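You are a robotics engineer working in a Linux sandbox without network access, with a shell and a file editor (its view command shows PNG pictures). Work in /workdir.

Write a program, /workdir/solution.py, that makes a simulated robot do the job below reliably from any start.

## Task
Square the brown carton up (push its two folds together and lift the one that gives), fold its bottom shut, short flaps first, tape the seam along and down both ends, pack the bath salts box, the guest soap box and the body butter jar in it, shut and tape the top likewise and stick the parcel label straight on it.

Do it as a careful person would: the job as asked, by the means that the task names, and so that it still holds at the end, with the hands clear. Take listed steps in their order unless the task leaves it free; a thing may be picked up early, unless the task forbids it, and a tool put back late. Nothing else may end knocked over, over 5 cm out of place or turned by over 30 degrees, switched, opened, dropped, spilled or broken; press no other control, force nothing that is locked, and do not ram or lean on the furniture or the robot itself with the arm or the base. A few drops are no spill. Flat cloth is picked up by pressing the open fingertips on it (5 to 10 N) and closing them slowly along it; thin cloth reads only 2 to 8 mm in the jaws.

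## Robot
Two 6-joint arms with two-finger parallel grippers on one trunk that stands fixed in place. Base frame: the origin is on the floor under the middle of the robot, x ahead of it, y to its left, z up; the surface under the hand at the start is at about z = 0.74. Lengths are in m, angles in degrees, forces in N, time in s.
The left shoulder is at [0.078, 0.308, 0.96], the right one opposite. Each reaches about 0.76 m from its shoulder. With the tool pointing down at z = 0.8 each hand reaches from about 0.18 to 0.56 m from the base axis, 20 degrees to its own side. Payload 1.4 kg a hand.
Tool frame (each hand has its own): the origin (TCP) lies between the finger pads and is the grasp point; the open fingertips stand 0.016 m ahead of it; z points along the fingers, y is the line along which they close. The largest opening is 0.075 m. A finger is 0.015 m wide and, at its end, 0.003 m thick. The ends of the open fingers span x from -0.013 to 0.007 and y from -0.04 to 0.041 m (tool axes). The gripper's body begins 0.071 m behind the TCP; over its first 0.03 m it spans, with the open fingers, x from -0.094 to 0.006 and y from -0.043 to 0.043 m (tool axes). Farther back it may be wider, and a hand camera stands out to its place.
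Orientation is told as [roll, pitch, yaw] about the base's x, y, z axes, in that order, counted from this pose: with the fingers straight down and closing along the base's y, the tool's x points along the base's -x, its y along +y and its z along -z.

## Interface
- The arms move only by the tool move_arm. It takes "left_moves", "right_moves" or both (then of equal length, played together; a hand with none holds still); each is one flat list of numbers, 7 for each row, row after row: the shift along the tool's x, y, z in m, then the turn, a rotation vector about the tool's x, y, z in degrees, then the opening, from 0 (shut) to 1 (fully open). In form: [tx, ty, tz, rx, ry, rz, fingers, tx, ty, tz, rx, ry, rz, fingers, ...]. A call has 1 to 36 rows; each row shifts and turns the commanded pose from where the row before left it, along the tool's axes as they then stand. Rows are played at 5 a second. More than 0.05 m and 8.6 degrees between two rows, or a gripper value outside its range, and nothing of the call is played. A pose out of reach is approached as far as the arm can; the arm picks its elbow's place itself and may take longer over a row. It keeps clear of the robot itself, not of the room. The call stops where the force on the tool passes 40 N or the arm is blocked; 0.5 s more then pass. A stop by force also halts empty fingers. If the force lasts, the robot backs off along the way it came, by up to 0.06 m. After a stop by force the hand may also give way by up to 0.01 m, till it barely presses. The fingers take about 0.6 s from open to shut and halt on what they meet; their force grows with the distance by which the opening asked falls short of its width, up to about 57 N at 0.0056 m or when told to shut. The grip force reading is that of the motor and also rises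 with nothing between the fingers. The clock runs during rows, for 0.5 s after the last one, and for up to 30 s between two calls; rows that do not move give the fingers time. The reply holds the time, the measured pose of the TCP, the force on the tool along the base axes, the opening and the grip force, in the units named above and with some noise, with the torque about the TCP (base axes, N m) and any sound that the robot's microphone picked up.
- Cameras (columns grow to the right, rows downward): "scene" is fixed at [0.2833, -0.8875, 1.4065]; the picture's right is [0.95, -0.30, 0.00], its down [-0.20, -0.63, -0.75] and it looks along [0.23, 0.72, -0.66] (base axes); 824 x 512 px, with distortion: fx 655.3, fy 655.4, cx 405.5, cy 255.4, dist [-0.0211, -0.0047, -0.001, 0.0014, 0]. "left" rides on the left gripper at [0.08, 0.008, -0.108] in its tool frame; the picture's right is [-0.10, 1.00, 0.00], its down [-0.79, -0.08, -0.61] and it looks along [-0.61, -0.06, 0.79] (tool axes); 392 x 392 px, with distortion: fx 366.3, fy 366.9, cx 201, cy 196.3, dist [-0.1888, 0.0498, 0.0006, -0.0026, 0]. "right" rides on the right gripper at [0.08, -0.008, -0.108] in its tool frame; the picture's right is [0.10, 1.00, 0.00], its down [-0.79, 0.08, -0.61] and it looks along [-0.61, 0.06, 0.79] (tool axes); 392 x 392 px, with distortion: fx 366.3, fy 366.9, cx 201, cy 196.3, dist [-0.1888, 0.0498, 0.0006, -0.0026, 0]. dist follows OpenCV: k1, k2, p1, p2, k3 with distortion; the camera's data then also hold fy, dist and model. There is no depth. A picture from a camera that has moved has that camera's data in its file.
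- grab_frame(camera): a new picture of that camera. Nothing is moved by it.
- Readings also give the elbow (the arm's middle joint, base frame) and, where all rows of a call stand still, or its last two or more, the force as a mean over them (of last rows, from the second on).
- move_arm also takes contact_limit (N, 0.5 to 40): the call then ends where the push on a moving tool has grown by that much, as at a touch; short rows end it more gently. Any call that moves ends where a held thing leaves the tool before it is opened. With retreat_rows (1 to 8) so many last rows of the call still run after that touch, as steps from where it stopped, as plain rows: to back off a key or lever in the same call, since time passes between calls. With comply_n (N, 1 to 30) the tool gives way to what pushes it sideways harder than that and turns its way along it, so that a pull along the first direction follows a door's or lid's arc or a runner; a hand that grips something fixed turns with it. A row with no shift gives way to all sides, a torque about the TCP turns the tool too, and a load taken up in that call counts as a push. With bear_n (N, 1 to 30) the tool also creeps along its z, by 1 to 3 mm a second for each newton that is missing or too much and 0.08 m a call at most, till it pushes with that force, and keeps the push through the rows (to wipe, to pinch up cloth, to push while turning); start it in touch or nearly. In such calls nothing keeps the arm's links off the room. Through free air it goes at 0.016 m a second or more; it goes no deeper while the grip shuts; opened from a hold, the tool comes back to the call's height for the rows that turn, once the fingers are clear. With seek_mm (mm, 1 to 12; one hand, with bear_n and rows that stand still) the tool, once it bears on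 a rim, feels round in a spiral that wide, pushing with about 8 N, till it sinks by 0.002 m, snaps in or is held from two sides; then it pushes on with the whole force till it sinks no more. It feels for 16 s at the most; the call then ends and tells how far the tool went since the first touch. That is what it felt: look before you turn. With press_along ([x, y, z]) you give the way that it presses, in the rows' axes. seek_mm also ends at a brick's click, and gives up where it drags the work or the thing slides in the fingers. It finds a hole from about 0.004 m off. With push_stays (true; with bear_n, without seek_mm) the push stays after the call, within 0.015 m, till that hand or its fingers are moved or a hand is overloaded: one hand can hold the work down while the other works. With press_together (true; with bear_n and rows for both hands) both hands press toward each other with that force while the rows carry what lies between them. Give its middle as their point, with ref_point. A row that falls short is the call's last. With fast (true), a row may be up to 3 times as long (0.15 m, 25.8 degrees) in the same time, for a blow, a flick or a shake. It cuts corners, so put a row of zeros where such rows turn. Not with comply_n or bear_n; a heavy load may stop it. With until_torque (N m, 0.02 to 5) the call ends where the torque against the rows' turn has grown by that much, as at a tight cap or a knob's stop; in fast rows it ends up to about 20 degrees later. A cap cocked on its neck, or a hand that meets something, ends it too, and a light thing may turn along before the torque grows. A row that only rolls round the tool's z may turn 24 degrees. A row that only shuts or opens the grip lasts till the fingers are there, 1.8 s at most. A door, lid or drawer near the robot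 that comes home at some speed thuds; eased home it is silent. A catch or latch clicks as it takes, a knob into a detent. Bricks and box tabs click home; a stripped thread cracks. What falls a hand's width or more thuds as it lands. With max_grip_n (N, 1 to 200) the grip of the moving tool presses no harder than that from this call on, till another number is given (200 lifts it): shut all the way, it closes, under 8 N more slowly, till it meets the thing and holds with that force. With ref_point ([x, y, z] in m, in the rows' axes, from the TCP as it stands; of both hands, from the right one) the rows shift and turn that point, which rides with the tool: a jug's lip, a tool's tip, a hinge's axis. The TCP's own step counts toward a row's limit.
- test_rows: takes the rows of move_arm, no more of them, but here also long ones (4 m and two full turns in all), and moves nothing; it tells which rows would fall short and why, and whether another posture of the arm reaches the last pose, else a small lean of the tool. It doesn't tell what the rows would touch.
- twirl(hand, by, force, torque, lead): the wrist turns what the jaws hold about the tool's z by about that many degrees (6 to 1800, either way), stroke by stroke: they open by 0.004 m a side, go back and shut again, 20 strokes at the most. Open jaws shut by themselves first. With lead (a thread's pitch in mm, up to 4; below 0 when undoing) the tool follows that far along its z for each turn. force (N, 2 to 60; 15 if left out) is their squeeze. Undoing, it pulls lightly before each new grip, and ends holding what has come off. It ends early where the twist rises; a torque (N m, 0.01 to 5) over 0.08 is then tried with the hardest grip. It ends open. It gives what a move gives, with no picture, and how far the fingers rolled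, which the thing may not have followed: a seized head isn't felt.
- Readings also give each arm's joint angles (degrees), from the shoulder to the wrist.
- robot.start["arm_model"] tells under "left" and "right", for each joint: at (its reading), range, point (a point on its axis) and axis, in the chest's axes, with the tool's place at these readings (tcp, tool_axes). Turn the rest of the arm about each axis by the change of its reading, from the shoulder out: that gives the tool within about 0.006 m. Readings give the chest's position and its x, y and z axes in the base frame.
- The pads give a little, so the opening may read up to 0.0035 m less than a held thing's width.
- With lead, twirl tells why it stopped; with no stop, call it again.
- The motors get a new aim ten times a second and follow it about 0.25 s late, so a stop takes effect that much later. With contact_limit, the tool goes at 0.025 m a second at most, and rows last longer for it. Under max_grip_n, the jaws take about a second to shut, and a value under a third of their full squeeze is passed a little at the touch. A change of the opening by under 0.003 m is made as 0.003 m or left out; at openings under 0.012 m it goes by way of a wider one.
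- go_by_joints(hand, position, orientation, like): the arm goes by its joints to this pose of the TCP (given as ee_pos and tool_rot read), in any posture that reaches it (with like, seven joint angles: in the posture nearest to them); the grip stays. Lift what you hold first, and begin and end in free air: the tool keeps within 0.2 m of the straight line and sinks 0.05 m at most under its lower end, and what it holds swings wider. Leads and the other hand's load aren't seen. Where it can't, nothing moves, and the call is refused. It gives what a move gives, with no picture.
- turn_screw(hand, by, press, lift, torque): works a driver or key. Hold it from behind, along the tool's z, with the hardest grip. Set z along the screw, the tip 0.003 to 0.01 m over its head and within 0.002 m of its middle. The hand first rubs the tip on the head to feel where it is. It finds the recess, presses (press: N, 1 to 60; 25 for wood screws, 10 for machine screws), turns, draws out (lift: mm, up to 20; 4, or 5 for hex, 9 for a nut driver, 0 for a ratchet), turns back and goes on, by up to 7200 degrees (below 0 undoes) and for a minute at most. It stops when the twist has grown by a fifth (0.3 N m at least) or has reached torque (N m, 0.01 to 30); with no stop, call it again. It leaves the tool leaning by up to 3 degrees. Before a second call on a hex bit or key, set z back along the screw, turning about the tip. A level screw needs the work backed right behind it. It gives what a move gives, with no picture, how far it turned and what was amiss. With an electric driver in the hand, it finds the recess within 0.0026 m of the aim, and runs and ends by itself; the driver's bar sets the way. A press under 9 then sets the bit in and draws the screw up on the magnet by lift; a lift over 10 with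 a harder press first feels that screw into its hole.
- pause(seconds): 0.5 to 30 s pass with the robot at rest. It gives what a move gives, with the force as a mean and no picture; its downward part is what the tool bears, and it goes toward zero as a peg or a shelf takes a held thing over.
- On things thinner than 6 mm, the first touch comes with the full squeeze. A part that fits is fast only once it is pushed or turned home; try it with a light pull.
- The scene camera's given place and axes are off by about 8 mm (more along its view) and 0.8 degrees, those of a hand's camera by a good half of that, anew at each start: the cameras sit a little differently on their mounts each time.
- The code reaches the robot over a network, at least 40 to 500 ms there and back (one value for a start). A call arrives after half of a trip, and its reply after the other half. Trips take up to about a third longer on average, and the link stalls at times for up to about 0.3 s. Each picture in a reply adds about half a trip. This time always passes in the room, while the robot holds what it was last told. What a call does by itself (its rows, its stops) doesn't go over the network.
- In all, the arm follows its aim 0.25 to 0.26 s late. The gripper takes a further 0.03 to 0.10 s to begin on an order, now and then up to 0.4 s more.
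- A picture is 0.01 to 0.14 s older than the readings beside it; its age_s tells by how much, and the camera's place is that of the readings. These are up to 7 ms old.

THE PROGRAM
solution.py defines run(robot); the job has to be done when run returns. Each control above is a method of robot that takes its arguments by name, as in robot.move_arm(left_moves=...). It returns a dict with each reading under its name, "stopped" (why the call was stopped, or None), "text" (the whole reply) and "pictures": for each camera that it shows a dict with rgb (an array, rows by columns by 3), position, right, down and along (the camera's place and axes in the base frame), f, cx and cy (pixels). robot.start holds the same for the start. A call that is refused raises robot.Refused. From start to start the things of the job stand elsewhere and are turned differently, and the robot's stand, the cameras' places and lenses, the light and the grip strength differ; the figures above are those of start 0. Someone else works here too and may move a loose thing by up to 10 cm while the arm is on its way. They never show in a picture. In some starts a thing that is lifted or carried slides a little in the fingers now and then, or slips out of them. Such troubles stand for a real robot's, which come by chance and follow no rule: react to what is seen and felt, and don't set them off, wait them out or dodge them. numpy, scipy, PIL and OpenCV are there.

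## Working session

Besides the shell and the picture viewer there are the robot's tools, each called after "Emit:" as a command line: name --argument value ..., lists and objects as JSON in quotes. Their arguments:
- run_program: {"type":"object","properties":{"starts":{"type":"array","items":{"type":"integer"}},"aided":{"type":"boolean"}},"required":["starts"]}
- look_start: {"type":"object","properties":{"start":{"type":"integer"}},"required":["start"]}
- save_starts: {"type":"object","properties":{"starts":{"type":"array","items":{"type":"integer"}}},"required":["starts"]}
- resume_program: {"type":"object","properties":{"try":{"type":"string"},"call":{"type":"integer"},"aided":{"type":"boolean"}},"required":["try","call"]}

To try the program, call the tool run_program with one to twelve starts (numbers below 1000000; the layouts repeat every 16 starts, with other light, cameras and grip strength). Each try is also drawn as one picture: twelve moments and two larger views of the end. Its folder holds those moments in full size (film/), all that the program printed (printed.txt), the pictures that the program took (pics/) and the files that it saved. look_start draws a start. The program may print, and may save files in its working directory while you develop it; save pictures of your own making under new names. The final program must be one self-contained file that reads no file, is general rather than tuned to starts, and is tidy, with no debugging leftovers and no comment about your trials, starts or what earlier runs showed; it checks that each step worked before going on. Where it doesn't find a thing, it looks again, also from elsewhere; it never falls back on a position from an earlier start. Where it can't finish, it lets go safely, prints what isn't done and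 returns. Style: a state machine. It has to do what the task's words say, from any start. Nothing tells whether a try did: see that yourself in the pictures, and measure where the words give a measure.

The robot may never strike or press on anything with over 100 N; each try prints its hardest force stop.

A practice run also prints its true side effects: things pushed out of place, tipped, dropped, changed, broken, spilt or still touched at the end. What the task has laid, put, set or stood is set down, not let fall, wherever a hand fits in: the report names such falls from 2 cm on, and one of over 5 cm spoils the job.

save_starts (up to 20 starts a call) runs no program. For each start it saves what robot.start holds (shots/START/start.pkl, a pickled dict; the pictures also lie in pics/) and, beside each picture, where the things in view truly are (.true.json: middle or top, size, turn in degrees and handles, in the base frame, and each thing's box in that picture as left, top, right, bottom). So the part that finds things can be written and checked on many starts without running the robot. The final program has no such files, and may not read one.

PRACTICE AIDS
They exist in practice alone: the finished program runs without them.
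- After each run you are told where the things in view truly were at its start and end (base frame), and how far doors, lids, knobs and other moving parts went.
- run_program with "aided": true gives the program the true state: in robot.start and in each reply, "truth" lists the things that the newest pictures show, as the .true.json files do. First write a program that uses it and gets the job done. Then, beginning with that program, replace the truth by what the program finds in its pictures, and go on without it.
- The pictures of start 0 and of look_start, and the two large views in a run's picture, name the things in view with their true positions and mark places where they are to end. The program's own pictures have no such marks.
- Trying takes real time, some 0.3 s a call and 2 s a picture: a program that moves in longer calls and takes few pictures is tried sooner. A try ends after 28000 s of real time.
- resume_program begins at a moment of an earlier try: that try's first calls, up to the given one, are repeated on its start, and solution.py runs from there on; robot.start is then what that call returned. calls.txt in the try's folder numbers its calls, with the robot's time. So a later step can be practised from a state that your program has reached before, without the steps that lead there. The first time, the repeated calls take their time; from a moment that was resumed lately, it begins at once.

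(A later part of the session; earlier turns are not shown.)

```bash
cd /workdir && ls && ls p exp && wc -l p/* && cat mk.sh lg.sh && cat exp/st.py exp/last.py
```

```text
__pycache__
b.sh
crop.py
dry.py
dry1.py
exp
last.sh
lg.sh
lib0.py
lib1.py
mk.sh
mont.py
p
pics
runs
shots
solution.py
src
start0
tools.py
v
exp:
a.py
body.py
body2.py
br.py
br2.py
cal.py
cal2.py
cal3.py
cal4.py
cal5.py
cal6.py
cal7.py
cal8.py
calib21.pkl
calib3.pkl
calib40.pkl
calib5.pkl
calib8.pkl
col1.py
cr.py
cross.py
dbg.py
e1.py
e2.py
e3.py
e4.py
f1.py
fing.py
flip.py
fold.py
g1.py
g2.py
g3.py
g4.py
gun.py
ik1.py
ik2.py
je.py
k1.py
k2.py
last.py
lay.py
off.py
old_stand.py
over.py
p0.py
plan.py
q1.py
q2.py
q3.py
s1.py
s2.py
s3.py
s4.py
s5.py
s6.py
s7.py
sp1.py
spin.py
sq.py
st.py
sv.py
sv2.py
sv3.py
sv4.py
sv5.py
t1.py
t2.py
t3.py
t4.py
t5.py
t6.py
tp1.py
tp2.py
tp3.py
tp4.py
tp5.py
turn.py
util.py
x1.py
x2.py

p:
a_geometry.py
b_kinematics.py
c_motion.py
d_vision.py
dev.py
e_things.py
f_eyes.py
g_survey.py
h_square.py
i_flaps.py
z_job.py
   73 p/a_geometry.py
  173 p/b_kinematics.py
  209 p/c_motion.py
  209 p/d_vision.py
   96 p/dev.py
  138 p/e_things.py
  155 p/f_eyes.py
   82 p/g_survey.py
  174 p/h_square.py
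   98 p/i_flaps.py
    9 p/z_job.py
 1416 total
#!/bin/bash
# mk.sh [-m "mark1.pkl mark2.pkl"] extra files : dev build of solution.py from p/[a-z]_*.py
cd /workdir; H="MARK=None"
if [ "$1" = -m ]; then H="MARK='$(python3 -c "
import pickle,sys
M=[pickle.load(open(f,'rb')) for f in sys.argv[1:]]; print(*[(f.split('/')[-2],m['n']) for f,m in zip(sys.argv[1:],M)],file=sys.stderr); print(pickle.dumps(M).hex())" $2)'"; shift; shift; fi
cat p/[a-z]_*.py p/dev.py > lib1.py
(cat lib1.py; echo "$H"; cat "$@") > solution.py; python3 -m py_compile solution.py
#!/bin/bash
# lg.sh RUNGLOB [from-pattern] : logs after the pattern, without pure travel lines
for d in runs/$1; do echo "--- $d"; awk -v p="${2:-^==}" '$0~p{f=1} f' $d/log.txt | sed 's/ *$//' | cut -c1-${W:-190}; done
def L(f,tag):
    def step(b): f(b); dev_look(b,tag)
    return step
def long2(b): crease_long_flap(b,2); crease_long_flap(b,0)
STEPS=[('square',L(square_up,'lying')),('stand',L(stand_up,'stood')),('shift',L(lambda b:shift(b,b.work_place(.155)),'shift')),('short',L(crease_short_flaps,'short')),('trap',L(trap_short_flaps,'trap')),('long',L(long2,'long')),('hold',hold_shut)]
def run(robot): run_steps(robot,STEPS,LAST)
LAST='hold'; AUTO=('shift','long','hold')
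```

```bash
cd /workdir && cat p/a_geometry.py p/b_kinematics.py
```

```text
import contextlib
import math

import cv2
import numpy as np
from scipy.optimize import least_squares
from scipy.spatial.transform import Rotation

# ---------------------------------------------------------------- geometry

UP = np.array([0.0, 0.0, 1.0])
DOWN = np.diag([-1.0, 1.0, -1.0])
TABLE = 0.74


def sind(a):
    return math.sin(math.radians(a))


def cosd(a):
    return math.cos(math.radians(a))


def norm(v):
    return float(np.linalg.norm(v))


def unit(v):
    return np.asarray(v, float) / norm(v)


def cross(a, b):
    return np.array([a[1] * b[2] - a[2] * b[1], a[2] * b[0] - a[0] * b[2], a[0] * b[1] - a[1] * b[0]], float)


def heading(a):
    return np.array([cosd(a), sind(a), 0.0])


def bearing(v):
    return math.degrees(math.atan2(v[1], v[0]))


def wrap(a, period=360):
    return (a + period / 2) % period - period / 2


def rot(v):
    return cv2.Rodrigues(np.radians(np.asarray(v, float)))[0]


def rotvec(R):
    return np.degrees(Rotation.from_matrix(R).as_rotvec())


def aim(z, y=None, x=None):
    """Tool axes from the fingers' direction and either the closing line or the camera's side."""
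    z = unit(z)
    y = cross(z, x) if y is None else np.asarray(y, float)
    y = unit(y - z * (z @ y))
    return np.column_stack([cross(y, z), y, z])


class Box:
    def __init__(self, centre, axes, half):
        self.centre, self.half = np.asarray(centre, float), np.asarray(half, float)
        self.axes = rot(axes * UP) if np.isscalar(axes) else axes

    def distance(self, points):
        d = np.abs((points - self.centre) @ self.axes) - self.half
        return np.sqrt((np.maximum(d, 0) ** 2).sum(-1)) + np.minimum(d.max(-1), 0)


# ---------------------------------------------------------------- the arms' shape and reach

LEFT, RIGHT = 1, -1
UPPER_ARM, FOREARM, FOREARM_BEND, WRIST = 0.264, 0.2522, 13.76, 0.074
TCP_FROM_WRIST = np.array([0.044, 0.0, 0.1663])
JOINT_LOW = np.array([-90.0, -25, 30, -88, 2, -118])
JOINT_HIGH = np.array([100.0, 118, 155, 88, 178, 118])
JOINT_WEIGHTS = np.array([2, 2, 1.5, 1, 1, 0.6])
JOINT_STIFFNESS = np.array([300, 350, 250, 15, 14.5, 15])
TIP = np.array([0.0, 0.0, 0.016])
PLATFORM, MAST = Box([0, 0, 0.8], 0, [0.175, 0.44, 0.09]), Box([-0.09, 0, 1.3], 0, [0.14, 0.13, 0.5])
FINGER = np.array([(0.006, 0.0205, -0.045), (0.006, 0.0068, -0.0127), (0.005, 0.0025, 0.016), (0.004, 0, 0.016),
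                   (-0.009, 0, 0.014), (-0.042, 0, -0.035)])
FOREARM_BALLS = 6
ARM_ERRORS = 27


def arm_base(side):
    return np.array([0.06, 0.3 * side, 0.96])


def inverse(side, p, R):
    """The six joint angles for a tool pose, or for many; beyond reach they run past their limits."""
    w, x, z = (p - R @ TCP_FROM_WRIST - arm_base(side)).T, R[..., 0].T, R[..., 2].T
    azimuth = np.arctan2(w[1], w[0])
    c, s = np.cos(azimuth), np.sin(azimuth)
    pitch, swing = np.arctan2(c * z[0] + s * z[1], z[2]) % math.tau, np.arcsin(np.clip(c * z[1] - s * z[0], -1, 1))
    r, h = np.hypot(w[0], w[1]) - 0.02 - WRIST * np.sin(pitch), w[2] - WRIST * np.cos(pitch)
    stretch = (r * r + h * h - UPPER_ARM ** 2 - FOREARM ** 2) / (2 * UPPER_ARM * FOREARM)
    bend = np.arccos(np.clip(stretch, -1, 0.995))
    shoulder = np.arctan2(r, h) - np.arctan2(FOREARM * np.sin(bend), UPPER_ARM + FOREARM * np.cos(bend))
    out, lateral = c * x[0] + s * x[1], c * x[1] - s * x[0]
    roll = np.arctan2(np.cos(swing) * lateral - np.sin(swing) * (out * np.sin(pitch) + x[2] * np.cos(pitch)),
                      out * np.cos(pitch) - x[2] * np.sin(pitch))
    joints = [-side * azimuth, shoulder, bend - 3.5 * np.maximum(stretch - 0.995, 0), pitch - bend - shoulder,
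              side * swing, -side * roll]
    return np.degrees(joints).T + [0, 0, FOREARM_BEND, -FOREARM_BEND, 90, 0]


def forward(side, joints):
    """Tool places, tool axes, and elbow, wrist pitch, wrist yaw and wrist motor places for rows of joint angles."""
    q = np.radians(np.atleast_2d(joints)).T[..., None]
    azimuth, pitch, swing, roll = -side * q[0], q[1] + q[2] + q[3], side * (q[4] - math.pi / 2), -side * q[5]
    out = np.hstack([np.cos(azimuth), np.sin(azimuth), 0 * azimuth])
    lateral = np.hstack([-np.sin(azimuth), np.cos(azimuth), 0 * azimuth])

    def link(a):
        return out * np.sin(a) + UP * np.cos(a)

    elbow = arm_base(side) + 0.02 * out + UPPER_ARM * link(q[1])
    wrist = elbow + FOREARM * link(q[1] + q[2] - math.radians(FOREARM_BEND))
    along, behind = link(pitch), link(pitch + math.pi / 2)
    z = np.cos(swing) * along + np.sin(swing) * lateral
    y0 = np.cos(swing) * lateral - np.sin(swing) * along
    R = np.stack([np.cos(roll) * behind + np.sin(roll) * y0, np.cos(roll) * y0 - np.sin(roll) * behind, z], -1)
    yaw_axis = wrist + WRIST * along
    return yaw_axis + R @ TCP_FROM_WRIST, R, (elbow, wrist, yaw_axis, yaw_axis - 0.058 * behind)


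def bending(side, joints):
    """How the joints may stand off their readings: one row of angles for each unknown of the calibration."""
    p, R, (_, wrist, yaw_axis, motor) = forward(side, joints)
    hand = p[0] + R[0] @ [-0.035, 0, -0.11]
    out = heading(-side * joints[0])
    levers = [0, (wrist[0] - arm_base(side)) @ out / 0.3, 0, (hand - wrist[0]) @ out / 0.12,
              side * unit(yaw_axis[0] - motor[0]) @ cross(hand - yaw_axis[0], UP) / 0.08, 0]
    angles = np.radians(joints - (JOINT_LOW + JOINT_HIGH) / 2)
    return np.vstack([2 * np.eye(6), 0.6 * np.diag(np.sin(angles)), 0.6 * np.diag(np.cos(angles)),
                      0.6 * np.diag(levers)[[1, 3, 4]]])


def calibrated(side, joints, errors):
    """The tool's true pose at these joint readings; the last six errors shift and turn the tool itself."""
    p, R, _ = forward(side, joints + errors[:-6] @ bending(side, joints))
    return p[0] + R[0] @ (0.005 * errors[-6:-3]), R[0] @ rot(0.4 * errors[-3:])


def slack(joints):
    return np.minimum(joints - JOINT_LOW, JOINT_HIGH - joints)


def hand_balls(opening, tips=True):
    """Rows of (x, y, z, radius) in tool axes that outline the hand."""
    gap = 0.0375 * opening
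    slices = ((0.016, 0.003, -0.008), (-0.005, 0.010, -0.027), (-0.03, 0.019, -0.05), (-0.055, 0.028, -0.07))
    balls = [(x, s * (gap + thick), z, 0) for z, thick, back in slices[0 if tips else 2:]
             for s in (-1, 1) for x in (0.006, back)]
    balls += [(-0.094, s * (gap + 0.012), -0.056, 0) for s in (-1, 1)]
    balls += [(x, y, z, 0) for x in (0.006, -0.044, -0.094) for y in (-0.045, 0, 0.045) for z in (-0.06, -0.09)]
    balls += [(-0.044, 0, -0.12, 0.032), (-0.044, 0, -0.16, 0.032)]
    balls += [(0.025, 0, -0.12, 0.005), (0.055, 0, -0.12, 0.005), (0.093, 0, -0.124, 0.02)]
    return np.array(balls)


def arm_parts(side, p, R, opening):
    """The arm as convex pieces: (points, radius) each."""
    elbow, wrist, yaw_axis, motor = (place[0] for place in forward(side, inverse(side, p, R))[2])
    finger = np.vstack([FINGER, (0.006, 0, -0.07), (0.006, 0.03, -0.07), (-0.07, 0, -0.07), (-0.07, 0.03, -0.07)])
    finger = finger + [0, 0.0375 * opening, 0]
    slab = np.array([(x, y, z) for x in (-0.094, 0.006) for y in (-0.05, 0.05) for z in (-0.062, -0.09)])
    hand = [(finger, 0.003), (finger * [1, -1, 1], 0.003), (slab, 0.002), ([(-0.044, 0, -0.11), (-0.044, 0, -0.17)], 0.04),
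            ([(0, 0, -0.12), (0.093, 0, -0.124)], 0.022)]
    limbs = [([wrist, yaw_axis, motor], 0.05), ([elbow, wrist], 0.05), ([arm_base(side), elbow], 0.055)]
    return [(p + np.array(points) @ R.T, radius) for points, radius in hand] + [(np.array(a), r) for a, r in limbs]


def arm_balls(side, joints, hand):
    """Centres and radii of balls along the forearm, the wrist and the hand, for rows of joint angles."""
    p, R, (elbow, wrist, yaw_axis, motor) = forward(side, joints)
    shares = np.linspace(0, 1, FOREARM_BALLS)[:, None]
    limbs = [elbow[:, None] + shares * (wrist - elbow)[:, None], np.stack([(wrist + yaw_axis) / 2, yaw_axis, motor], 1)]
    centres = np.concatenate(limbs + [p[:, None] + hand[:, :3] @ R.transpose(0, 2, 1)], 1)
    return centres, np.concatenate([[0.035] * FOREARM_BALLS, [0.04, 0.04, 0.035], hand[:, 3]])


def arm_gap(ours, other):
    """Each of our balls' distance from the other arm's, less the room that the robot keeps between its arms."""
    (centres, radii), theirs = ours, other[0][0]
    squared = (centres ** 2).sum(-1)[..., None] + (theirs ** 2).sum(-1) - 2 * centres @ theirs.T
    forearm = (np.arange(len(radii)) < FOREARM_BALLS)[:, None] | (np.arange(len(theirs)) < FOREARM_BALLS)
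    return (np.sqrt(np.maximum(squared, 0)) - other[1] - np.where(forearm, 0.045, 0.015)).min(-1) - radii


def clearance(side, joints, hand, boxes, other=None):
    """Each ball's distance from the table, the robot, the boxes and the other arm's balls."""
    centres, radii = arm_balls(side, joints, hand)
    d = np.min([centres[..., 2] - TABLE] + [box.distance(centres) for box in (PLATFORM, MAST, *boxes)], 0) - radii
    upper, beyond = centres[:, :1] - arm_base(side), centres[:, FOREARM_BALLS:] - arm_base(side)
    beside = beyond - upper * np.clip((beyond * upper).sum(-1, keepdims=True) / UPPER_ARM ** 2, -0.3, 1)
    d[:, FOREARM_BALLS:] = np.minimum(d[:, FOREARM_BALLS:], np.linalg.norm(beside, axis=-1) - radii[FOREARM_BALLS:] - 0.04)
    return d if other is None else np.minimum(d, arm_gap((centres, radii), other))


def shadow(side, joints, eye, points):
    """For rows of joint angles: the share of the points that the arm hides from the eye."""
    centres, _ = arm_balls(side, joints, np.array([(-0.044, 0, -0.14, 0), (-0.044, 0, -0.07, 0), (0, 0, -0.03, 0)]))
    rays = (points - eye) / np.linalg.norm(points - eye, axis=1, keepdims=True)
    along = np.clip((centres - eye) @ rays.T, 0, np.linalg.norm(points - eye, axis=1))
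    return (((centres - eye) ** 2).sum(-1)[..., None] - along ** 2 < 0.06 ** 2).any(1).mean(1)


def plan_route(side, start, goal, hand, boxes, other):
    """Joint way points from start to goal that keep clear, and by how much they fail to."""
    shares = np.linspace(0, 1, 9)[1:, None]
    ends = clearance(side, np.array([start, goal]), hand, boxes, other)
    end_places = arm_balls(side, np.array([start, goal]), hand)[0]

    def judge(vias):
        knots = np.concatenate([np.tile(start, (len(vias), 1, 1)), vias, np.tile(goal, (len(vias), 1, 1))], 1)
        legs = np.diff(knots, axis=1)
        joints = (knots[:, :-1, None] + shares * legs[:, :, None]).reshape(-1, 6)
        places = arm_balls(side, joints, hand)[0]
        need = np.minimum(0.035, (ends[:, None] + 0.3 * np.linalg.norm(places - end_places[:, None], axis=-1)).min(0))
        room = clearance(side, joints, hand, boxes, other)
        lack = np.maximum(need - room, 0).max(1).reshape(len(vias), -1)
        hit = np.maximum(np.minimum(need - 0.01, 0.008) - room, 0).max(1).reshape(len(vias), -1)
        length = np.linalg.norm(legs * JOINT_WEIGHTS, axis=-1).sum(1)
        return length + 2000 * lack.sum(1) + 20000 * hit.sum(1), hit.max(1), lack.max(1)

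    best = (start + np.array([[1 / 3], [2 / 3]]) * (goal - start))[None]
    scores = judge(best)
    if scores[2][0] > 0.003:
        random = np.random.default_rng(0)
        for spread in (35, 30, 20, 14, 9, 6, 4):
            noise = random.normal(size=(40, 2, 6)) + random.normal(size=(40, 1, 6))
            tries = best[random.integers(len(best), size=40)] + noise * spread * [0.4, 0.5, 0.6, 0.7, 0.6, 0.6]
            tries = np.concatenate([best, np.clip(tries, JOINT_LOW + 6, JOINT_HIGH - 6)])
            scores = judge(tries)
            order = np.argsort(scores[0])[:4]
            best, scores = tries[order], [s[order] for s in scores]
    return [*best[0], goal], scores[1][0]
```

```bash
cd /workdir && cat p/c_motion.py
```

```text
# ---------------------------------------------------------------- moving

PARKED = np.array([-15.0, 8, 85, 75, 90, 0])


class Trouble(Exception):
    """A step did not go as it should."""


class Stopped(Trouble):
    """The robot ended a move by itself."""


class Slipped(Stopped):
    """What the fingers held has become thinner or is gone."""


def axes_from_reading(angles):
    return Rotation.from_euler('xyz', angles, degrees=True).as_matrix() @ DOWN


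def raised(pose, height):
    return (pose[0] + height * UP, *pose[1:])


class Arm:
    def __init__(self, side, reply):
        self.side, self.name = side, 'left' if side == LEFT else 'right'
        self.load, self.idle = np.zeros((0, 4)), True
        self.errors, self.trim = np.zeros(ARM_ERRORS), np.zeros(6)
        self.read(reply)
        self.opening = min(self.width / 0.075, 1.0)
        self.restart()

    def read(self, reply):
        self.reading = np.array(reply[self.name + '_ee_pos']), axes_from_reading(reply[self.name + '_tool_rot'])
        self.force, self.torque = (np.array(reply[self.name + key]) for key in ('_wrist_force', '_torque'))
        self.width = reply[self.name + '_gripper_width']
        self.joints = inverse(self.side, *self.reading)
        self.p, self.R = calibrated(self.side, self.joints, self.errors)

    def restart(self):
        self.command, self.trim = self.reading, np.zeros(6)
        self.goal = (self.p, self.R, self.opening)

    def correct(self, errors):
        self.errors = errors
        self.p, self.R = calibrated(self.side, self.joints, errors)
        self.goal = (*calibrated(self.side, inverse(self.side, *self.command) - self.trim, errors), self.opening)

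    def joints_for(self, p, R):
        """The joint readings at which the tool truly has this pose."""
        R = R @ rot(-0.4 * self.errors[-3:])
        joints = inverse(self.side, p - R @ (0.005 * self.errors[-6:-3]), R)
        return joints - self.errors[:-6] @ bending(self.side, joints)

    def command_for(self, p, R):
        places, axes, _ = forward(self.side, self.joints_for(p, R) + self.trim)
        return places[0], axes[0]

    def shape(self, opening=None):
        return np.vstack([hand_balls(self.opening if opening is None else opening), self.load])

    def balls(self, pose=None):
        p, R, opening = pose or (self.p, self.R, self.opening)
        return arm_balls(self.side, inverse(self.side, p, R), self.shape(opening))

    def tip(self, offset=TIP):
        return self.p + self.R @ offset

    def lacks(self, p, R, hand, boxes, other=None, gap=0.012):
        """By how much each joint and each part of the arm comes too near to its limit; 2 counts as a degree or 4 mm."""
        joints = inverse(self.side, p, R)
        room = clearance(self.side, joints, hand, boxes, other)
        return np.concatenate([2 * np.maximum(4 - slack(joints - 2 * self.errors[:6]), 0).ravel(),
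                               500 * np.maximum(gap - room, 0).ravel()])

    def can(self, p, R, opening, boxes, other=None, gap=0.01):
        """Which of many poses are in reach and clear."""
        p, R = np.broadcast_arrays(p[..., None], R)
        joints = inverse(self.side, p[..., 0].reshape(-1, 3), R.reshape(-1, 3, 3))
        fine = slack(joints - 2 * self.errors[:6]).min(1) > 4
        if fine.any():
            hand = np.vstack([hand_balls(opening, tips=False), self.load])
            fine[fine] = clearance(self.side, joints[fine], hand, boxes, other).min(1) > gap
        return fine.reshape(R.shape[:-2])

    def backed(self, *shifts, boxes=(), opening=None):
        """Poses with the fingertips shifted from where they are, the hand leaning as far as its reach needs."""
        return self.fit([self.tip() + shift for shift in shifts], self.R, TIP, self.opening if opening is None else opening, boxes)

    def pressing(self, pose, force, at=TIP):
        """What to ask of the soft joints for the hand to have this pose while its point `at` pushes with this force."""
        joints = inverse(self.side, *pose[:2])
        places, axes, _ = forward(self.side, joints + np.degrees(1e-3 * np.eye(7, 6, -1)))
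        work = (places + axes @ at) @ force
        places, axes, _ = forward(self.side, joints + np.degrees(1e3 * (work[1:] - work[0]) / JOINT_STIFFNESS))
        return places[0], axes[0], pose[2]

    def fit(self, points, wishes, offset=TIP, opening=0.0, boxes=(), weight=1.0, other=None, gap=0.012):
        """Poses, in reach and clear, that have the hand's point `offset` at the points and are nearest to the wished axes."""
        hand, poses, turn = np.vstack([hand_balls(opening, tips=False), self.load]), [], np.zeros(3)
        for point, wish in zip(points, np.broadcast_to(wishes, (len(points), 3, 3))):
            def cost(x):
                R = wish @ rot(x)
                return np.concatenate([0.1 * x * weight, self.lacks(point - R @ offset, R, hand, boxes, other, gap)])

            turn = least_squares(cost, turn, x_scale=10, max_nfev=40, ftol=1e-3).x
            poses.append((point - wish @ rot(turn) @ offset, wish @ rot(turn), opening))
        return poses


class Hands:
    def __init__(self, robot):
        self.robot = robot
        self.left, self.right = Arm(LEFT, robot.start), Arm(RIGHT, robot.start)
        self.heard = ''

    def other(self, arm):
        return self.right if arm is self.left else self.left

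    def take(self, reply):
        for arm in (self.left, self.right):
            if arm.name + '_ee_pos' in reply:
                arm.read(reply)
        self.heard += ' '.join(line for line in reply['text'].split('\n') if 'heard' in line)
        return reply

    def wait(self, seconds):
        self.take(self.robot.pause(seconds=seconds))

    def move(self, left=None, right=None, step=0.04, turn=7.5, **options):
        """Straight lines through way points (place, axes, opening); None keeps a part, and both hands keep pace."""
        ways = {arm: way if isinstance(way, list) else [way]
                for arm, way in ((self.left, left), (self.right, right)) if way is not None}
        poses = {arm: [arm.goal] for arm in ways}
        for points in zip(*ways.values()):
            legs = []
            for arm, point in zip(ways, points):
                last = poses[arm][-1]
                p, R, opening = (old if new is None else new for old, new in zip(last, (*point, None, None)))
                legs.append((last, p - last[0], rotvec(last[1].T @ R), opening))
            count = max(1, *(math.ceil(max(norm(shift) / step, norm(spin) / turn)) for _, shift, spin, _ in legs))
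            for arm, (last, shift, spin, opening) in zip(ways, legs):
                poses[arm] += [(last[0] + shift * i / count, last[1] @ rot(spin * i / count), opening)
                               for i in range(1, count + 1)]
        for first in range(1, len(poses[arm]), 30):
            self.play({arm: poses[arm][first:first + 30] for arm in ways}, options)

    def play(self, poses, options):
        moves = {}
        for arm, rows in poses.items():
            moves[arm.name + '_moves'] = flat = []
            arm.idle = False
            for p, R, opening in rows:
                (p0, R0), (p1, R1) = arm.command, arm.command_for(p, R)
                shift, spin = R0.T @ (p1 - p0), rotvec(R0.T @ R1)
                shift, spin = shift / max(1, norm(shift) / 0.0495), spin / max(1, norm(spin) / 8.5)
                flat += [float(x) for x in (*shift, *spin, opening)]
                arm.command, arm.goal, arm.opening = (p0 + R0 @ shift, R0 @ rot(spin)), (p, R, opening), opening
        reply = self.take(self.robot.move_arm(**moves, **options))
        if reply['stopped'] or 'out of reach' in reply['text']:
            for arm in poses:
                arm.restart()
            if not reply['stopped']:
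                raise Trouble('a pose was out of reach')
            raise (Slipped if 'left the tool' in reply['stopped'] else Stopped)(reply['stopped'])

    def go(self, arm, way, **options):
        self.move(**{arm.name: way}, **options)

    def route(self, arm, pose, boxes):
        """Way points to the pose through free air."""
        p, R, opening = pose
        joints = inverse(arm.side, *arm.goal[:2])
        knots, hit = plan_route(arm.side, joints, inverse(arm.side, p, R), arm.shape(max(opening, arm.opening)), boxes,
                                self.other(arm).balls())
        if hit > 0.008:
            raise Trouble('no clear way for the ' + arm.name + ' arm')
        places, axes, _ = forward(arm.side, np.vstack([np.linspace(a, b, 40) for a, b in zip([joints, *knots], knots)]))
        way, last = [], 0
        for i in range(1, len(places) - 1):
            if norm(places[i + 1] - places[last]) > 0.04 or (axes[i + 1] * axes[last]).sum() < 1 + 2 * cosd(7.5):
                way.append((places[i], axes[i], opening))
                last = i
        return way + [pose]

    def travel(self, arm, way, boxes):
        """Through free air to the first pose of the way, and straight on to the others; an idle arm makes room."""
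        other, arm.trim = self.other(arm), np.zeros(6)
        if other.idle and min(arm_gap(arm.balls(pose), other.balls()).min() for pose in way) < 0.04:
            self.park(other, boxes)
        self.go(arm, self.route(arm, way[0], boxes) + way[1:])

    def park(self, arm, boxes):
        places, axes, _ = forward(arm.side, PARKED)
        if norm(places[0] - arm.p) > 0.04:
            arm.trim = np.zeros(6)
            self.go(arm, self.route(arm, (places[0], axes[0], arm.opening), boxes))
        arm.idle = True

    def settle(self, *arms):
        """Make up for what the soft joints stay behind their command."""
        self.wait(0.5)
        for arm in arms:
            arm.trim = arm.trim + np.clip(arm.joints_for(*arm.goal[:2]) - arm.joints, -4, 4)
        self.move(**{arm.name: [arm.goal] * 2 for arm in arms})
```

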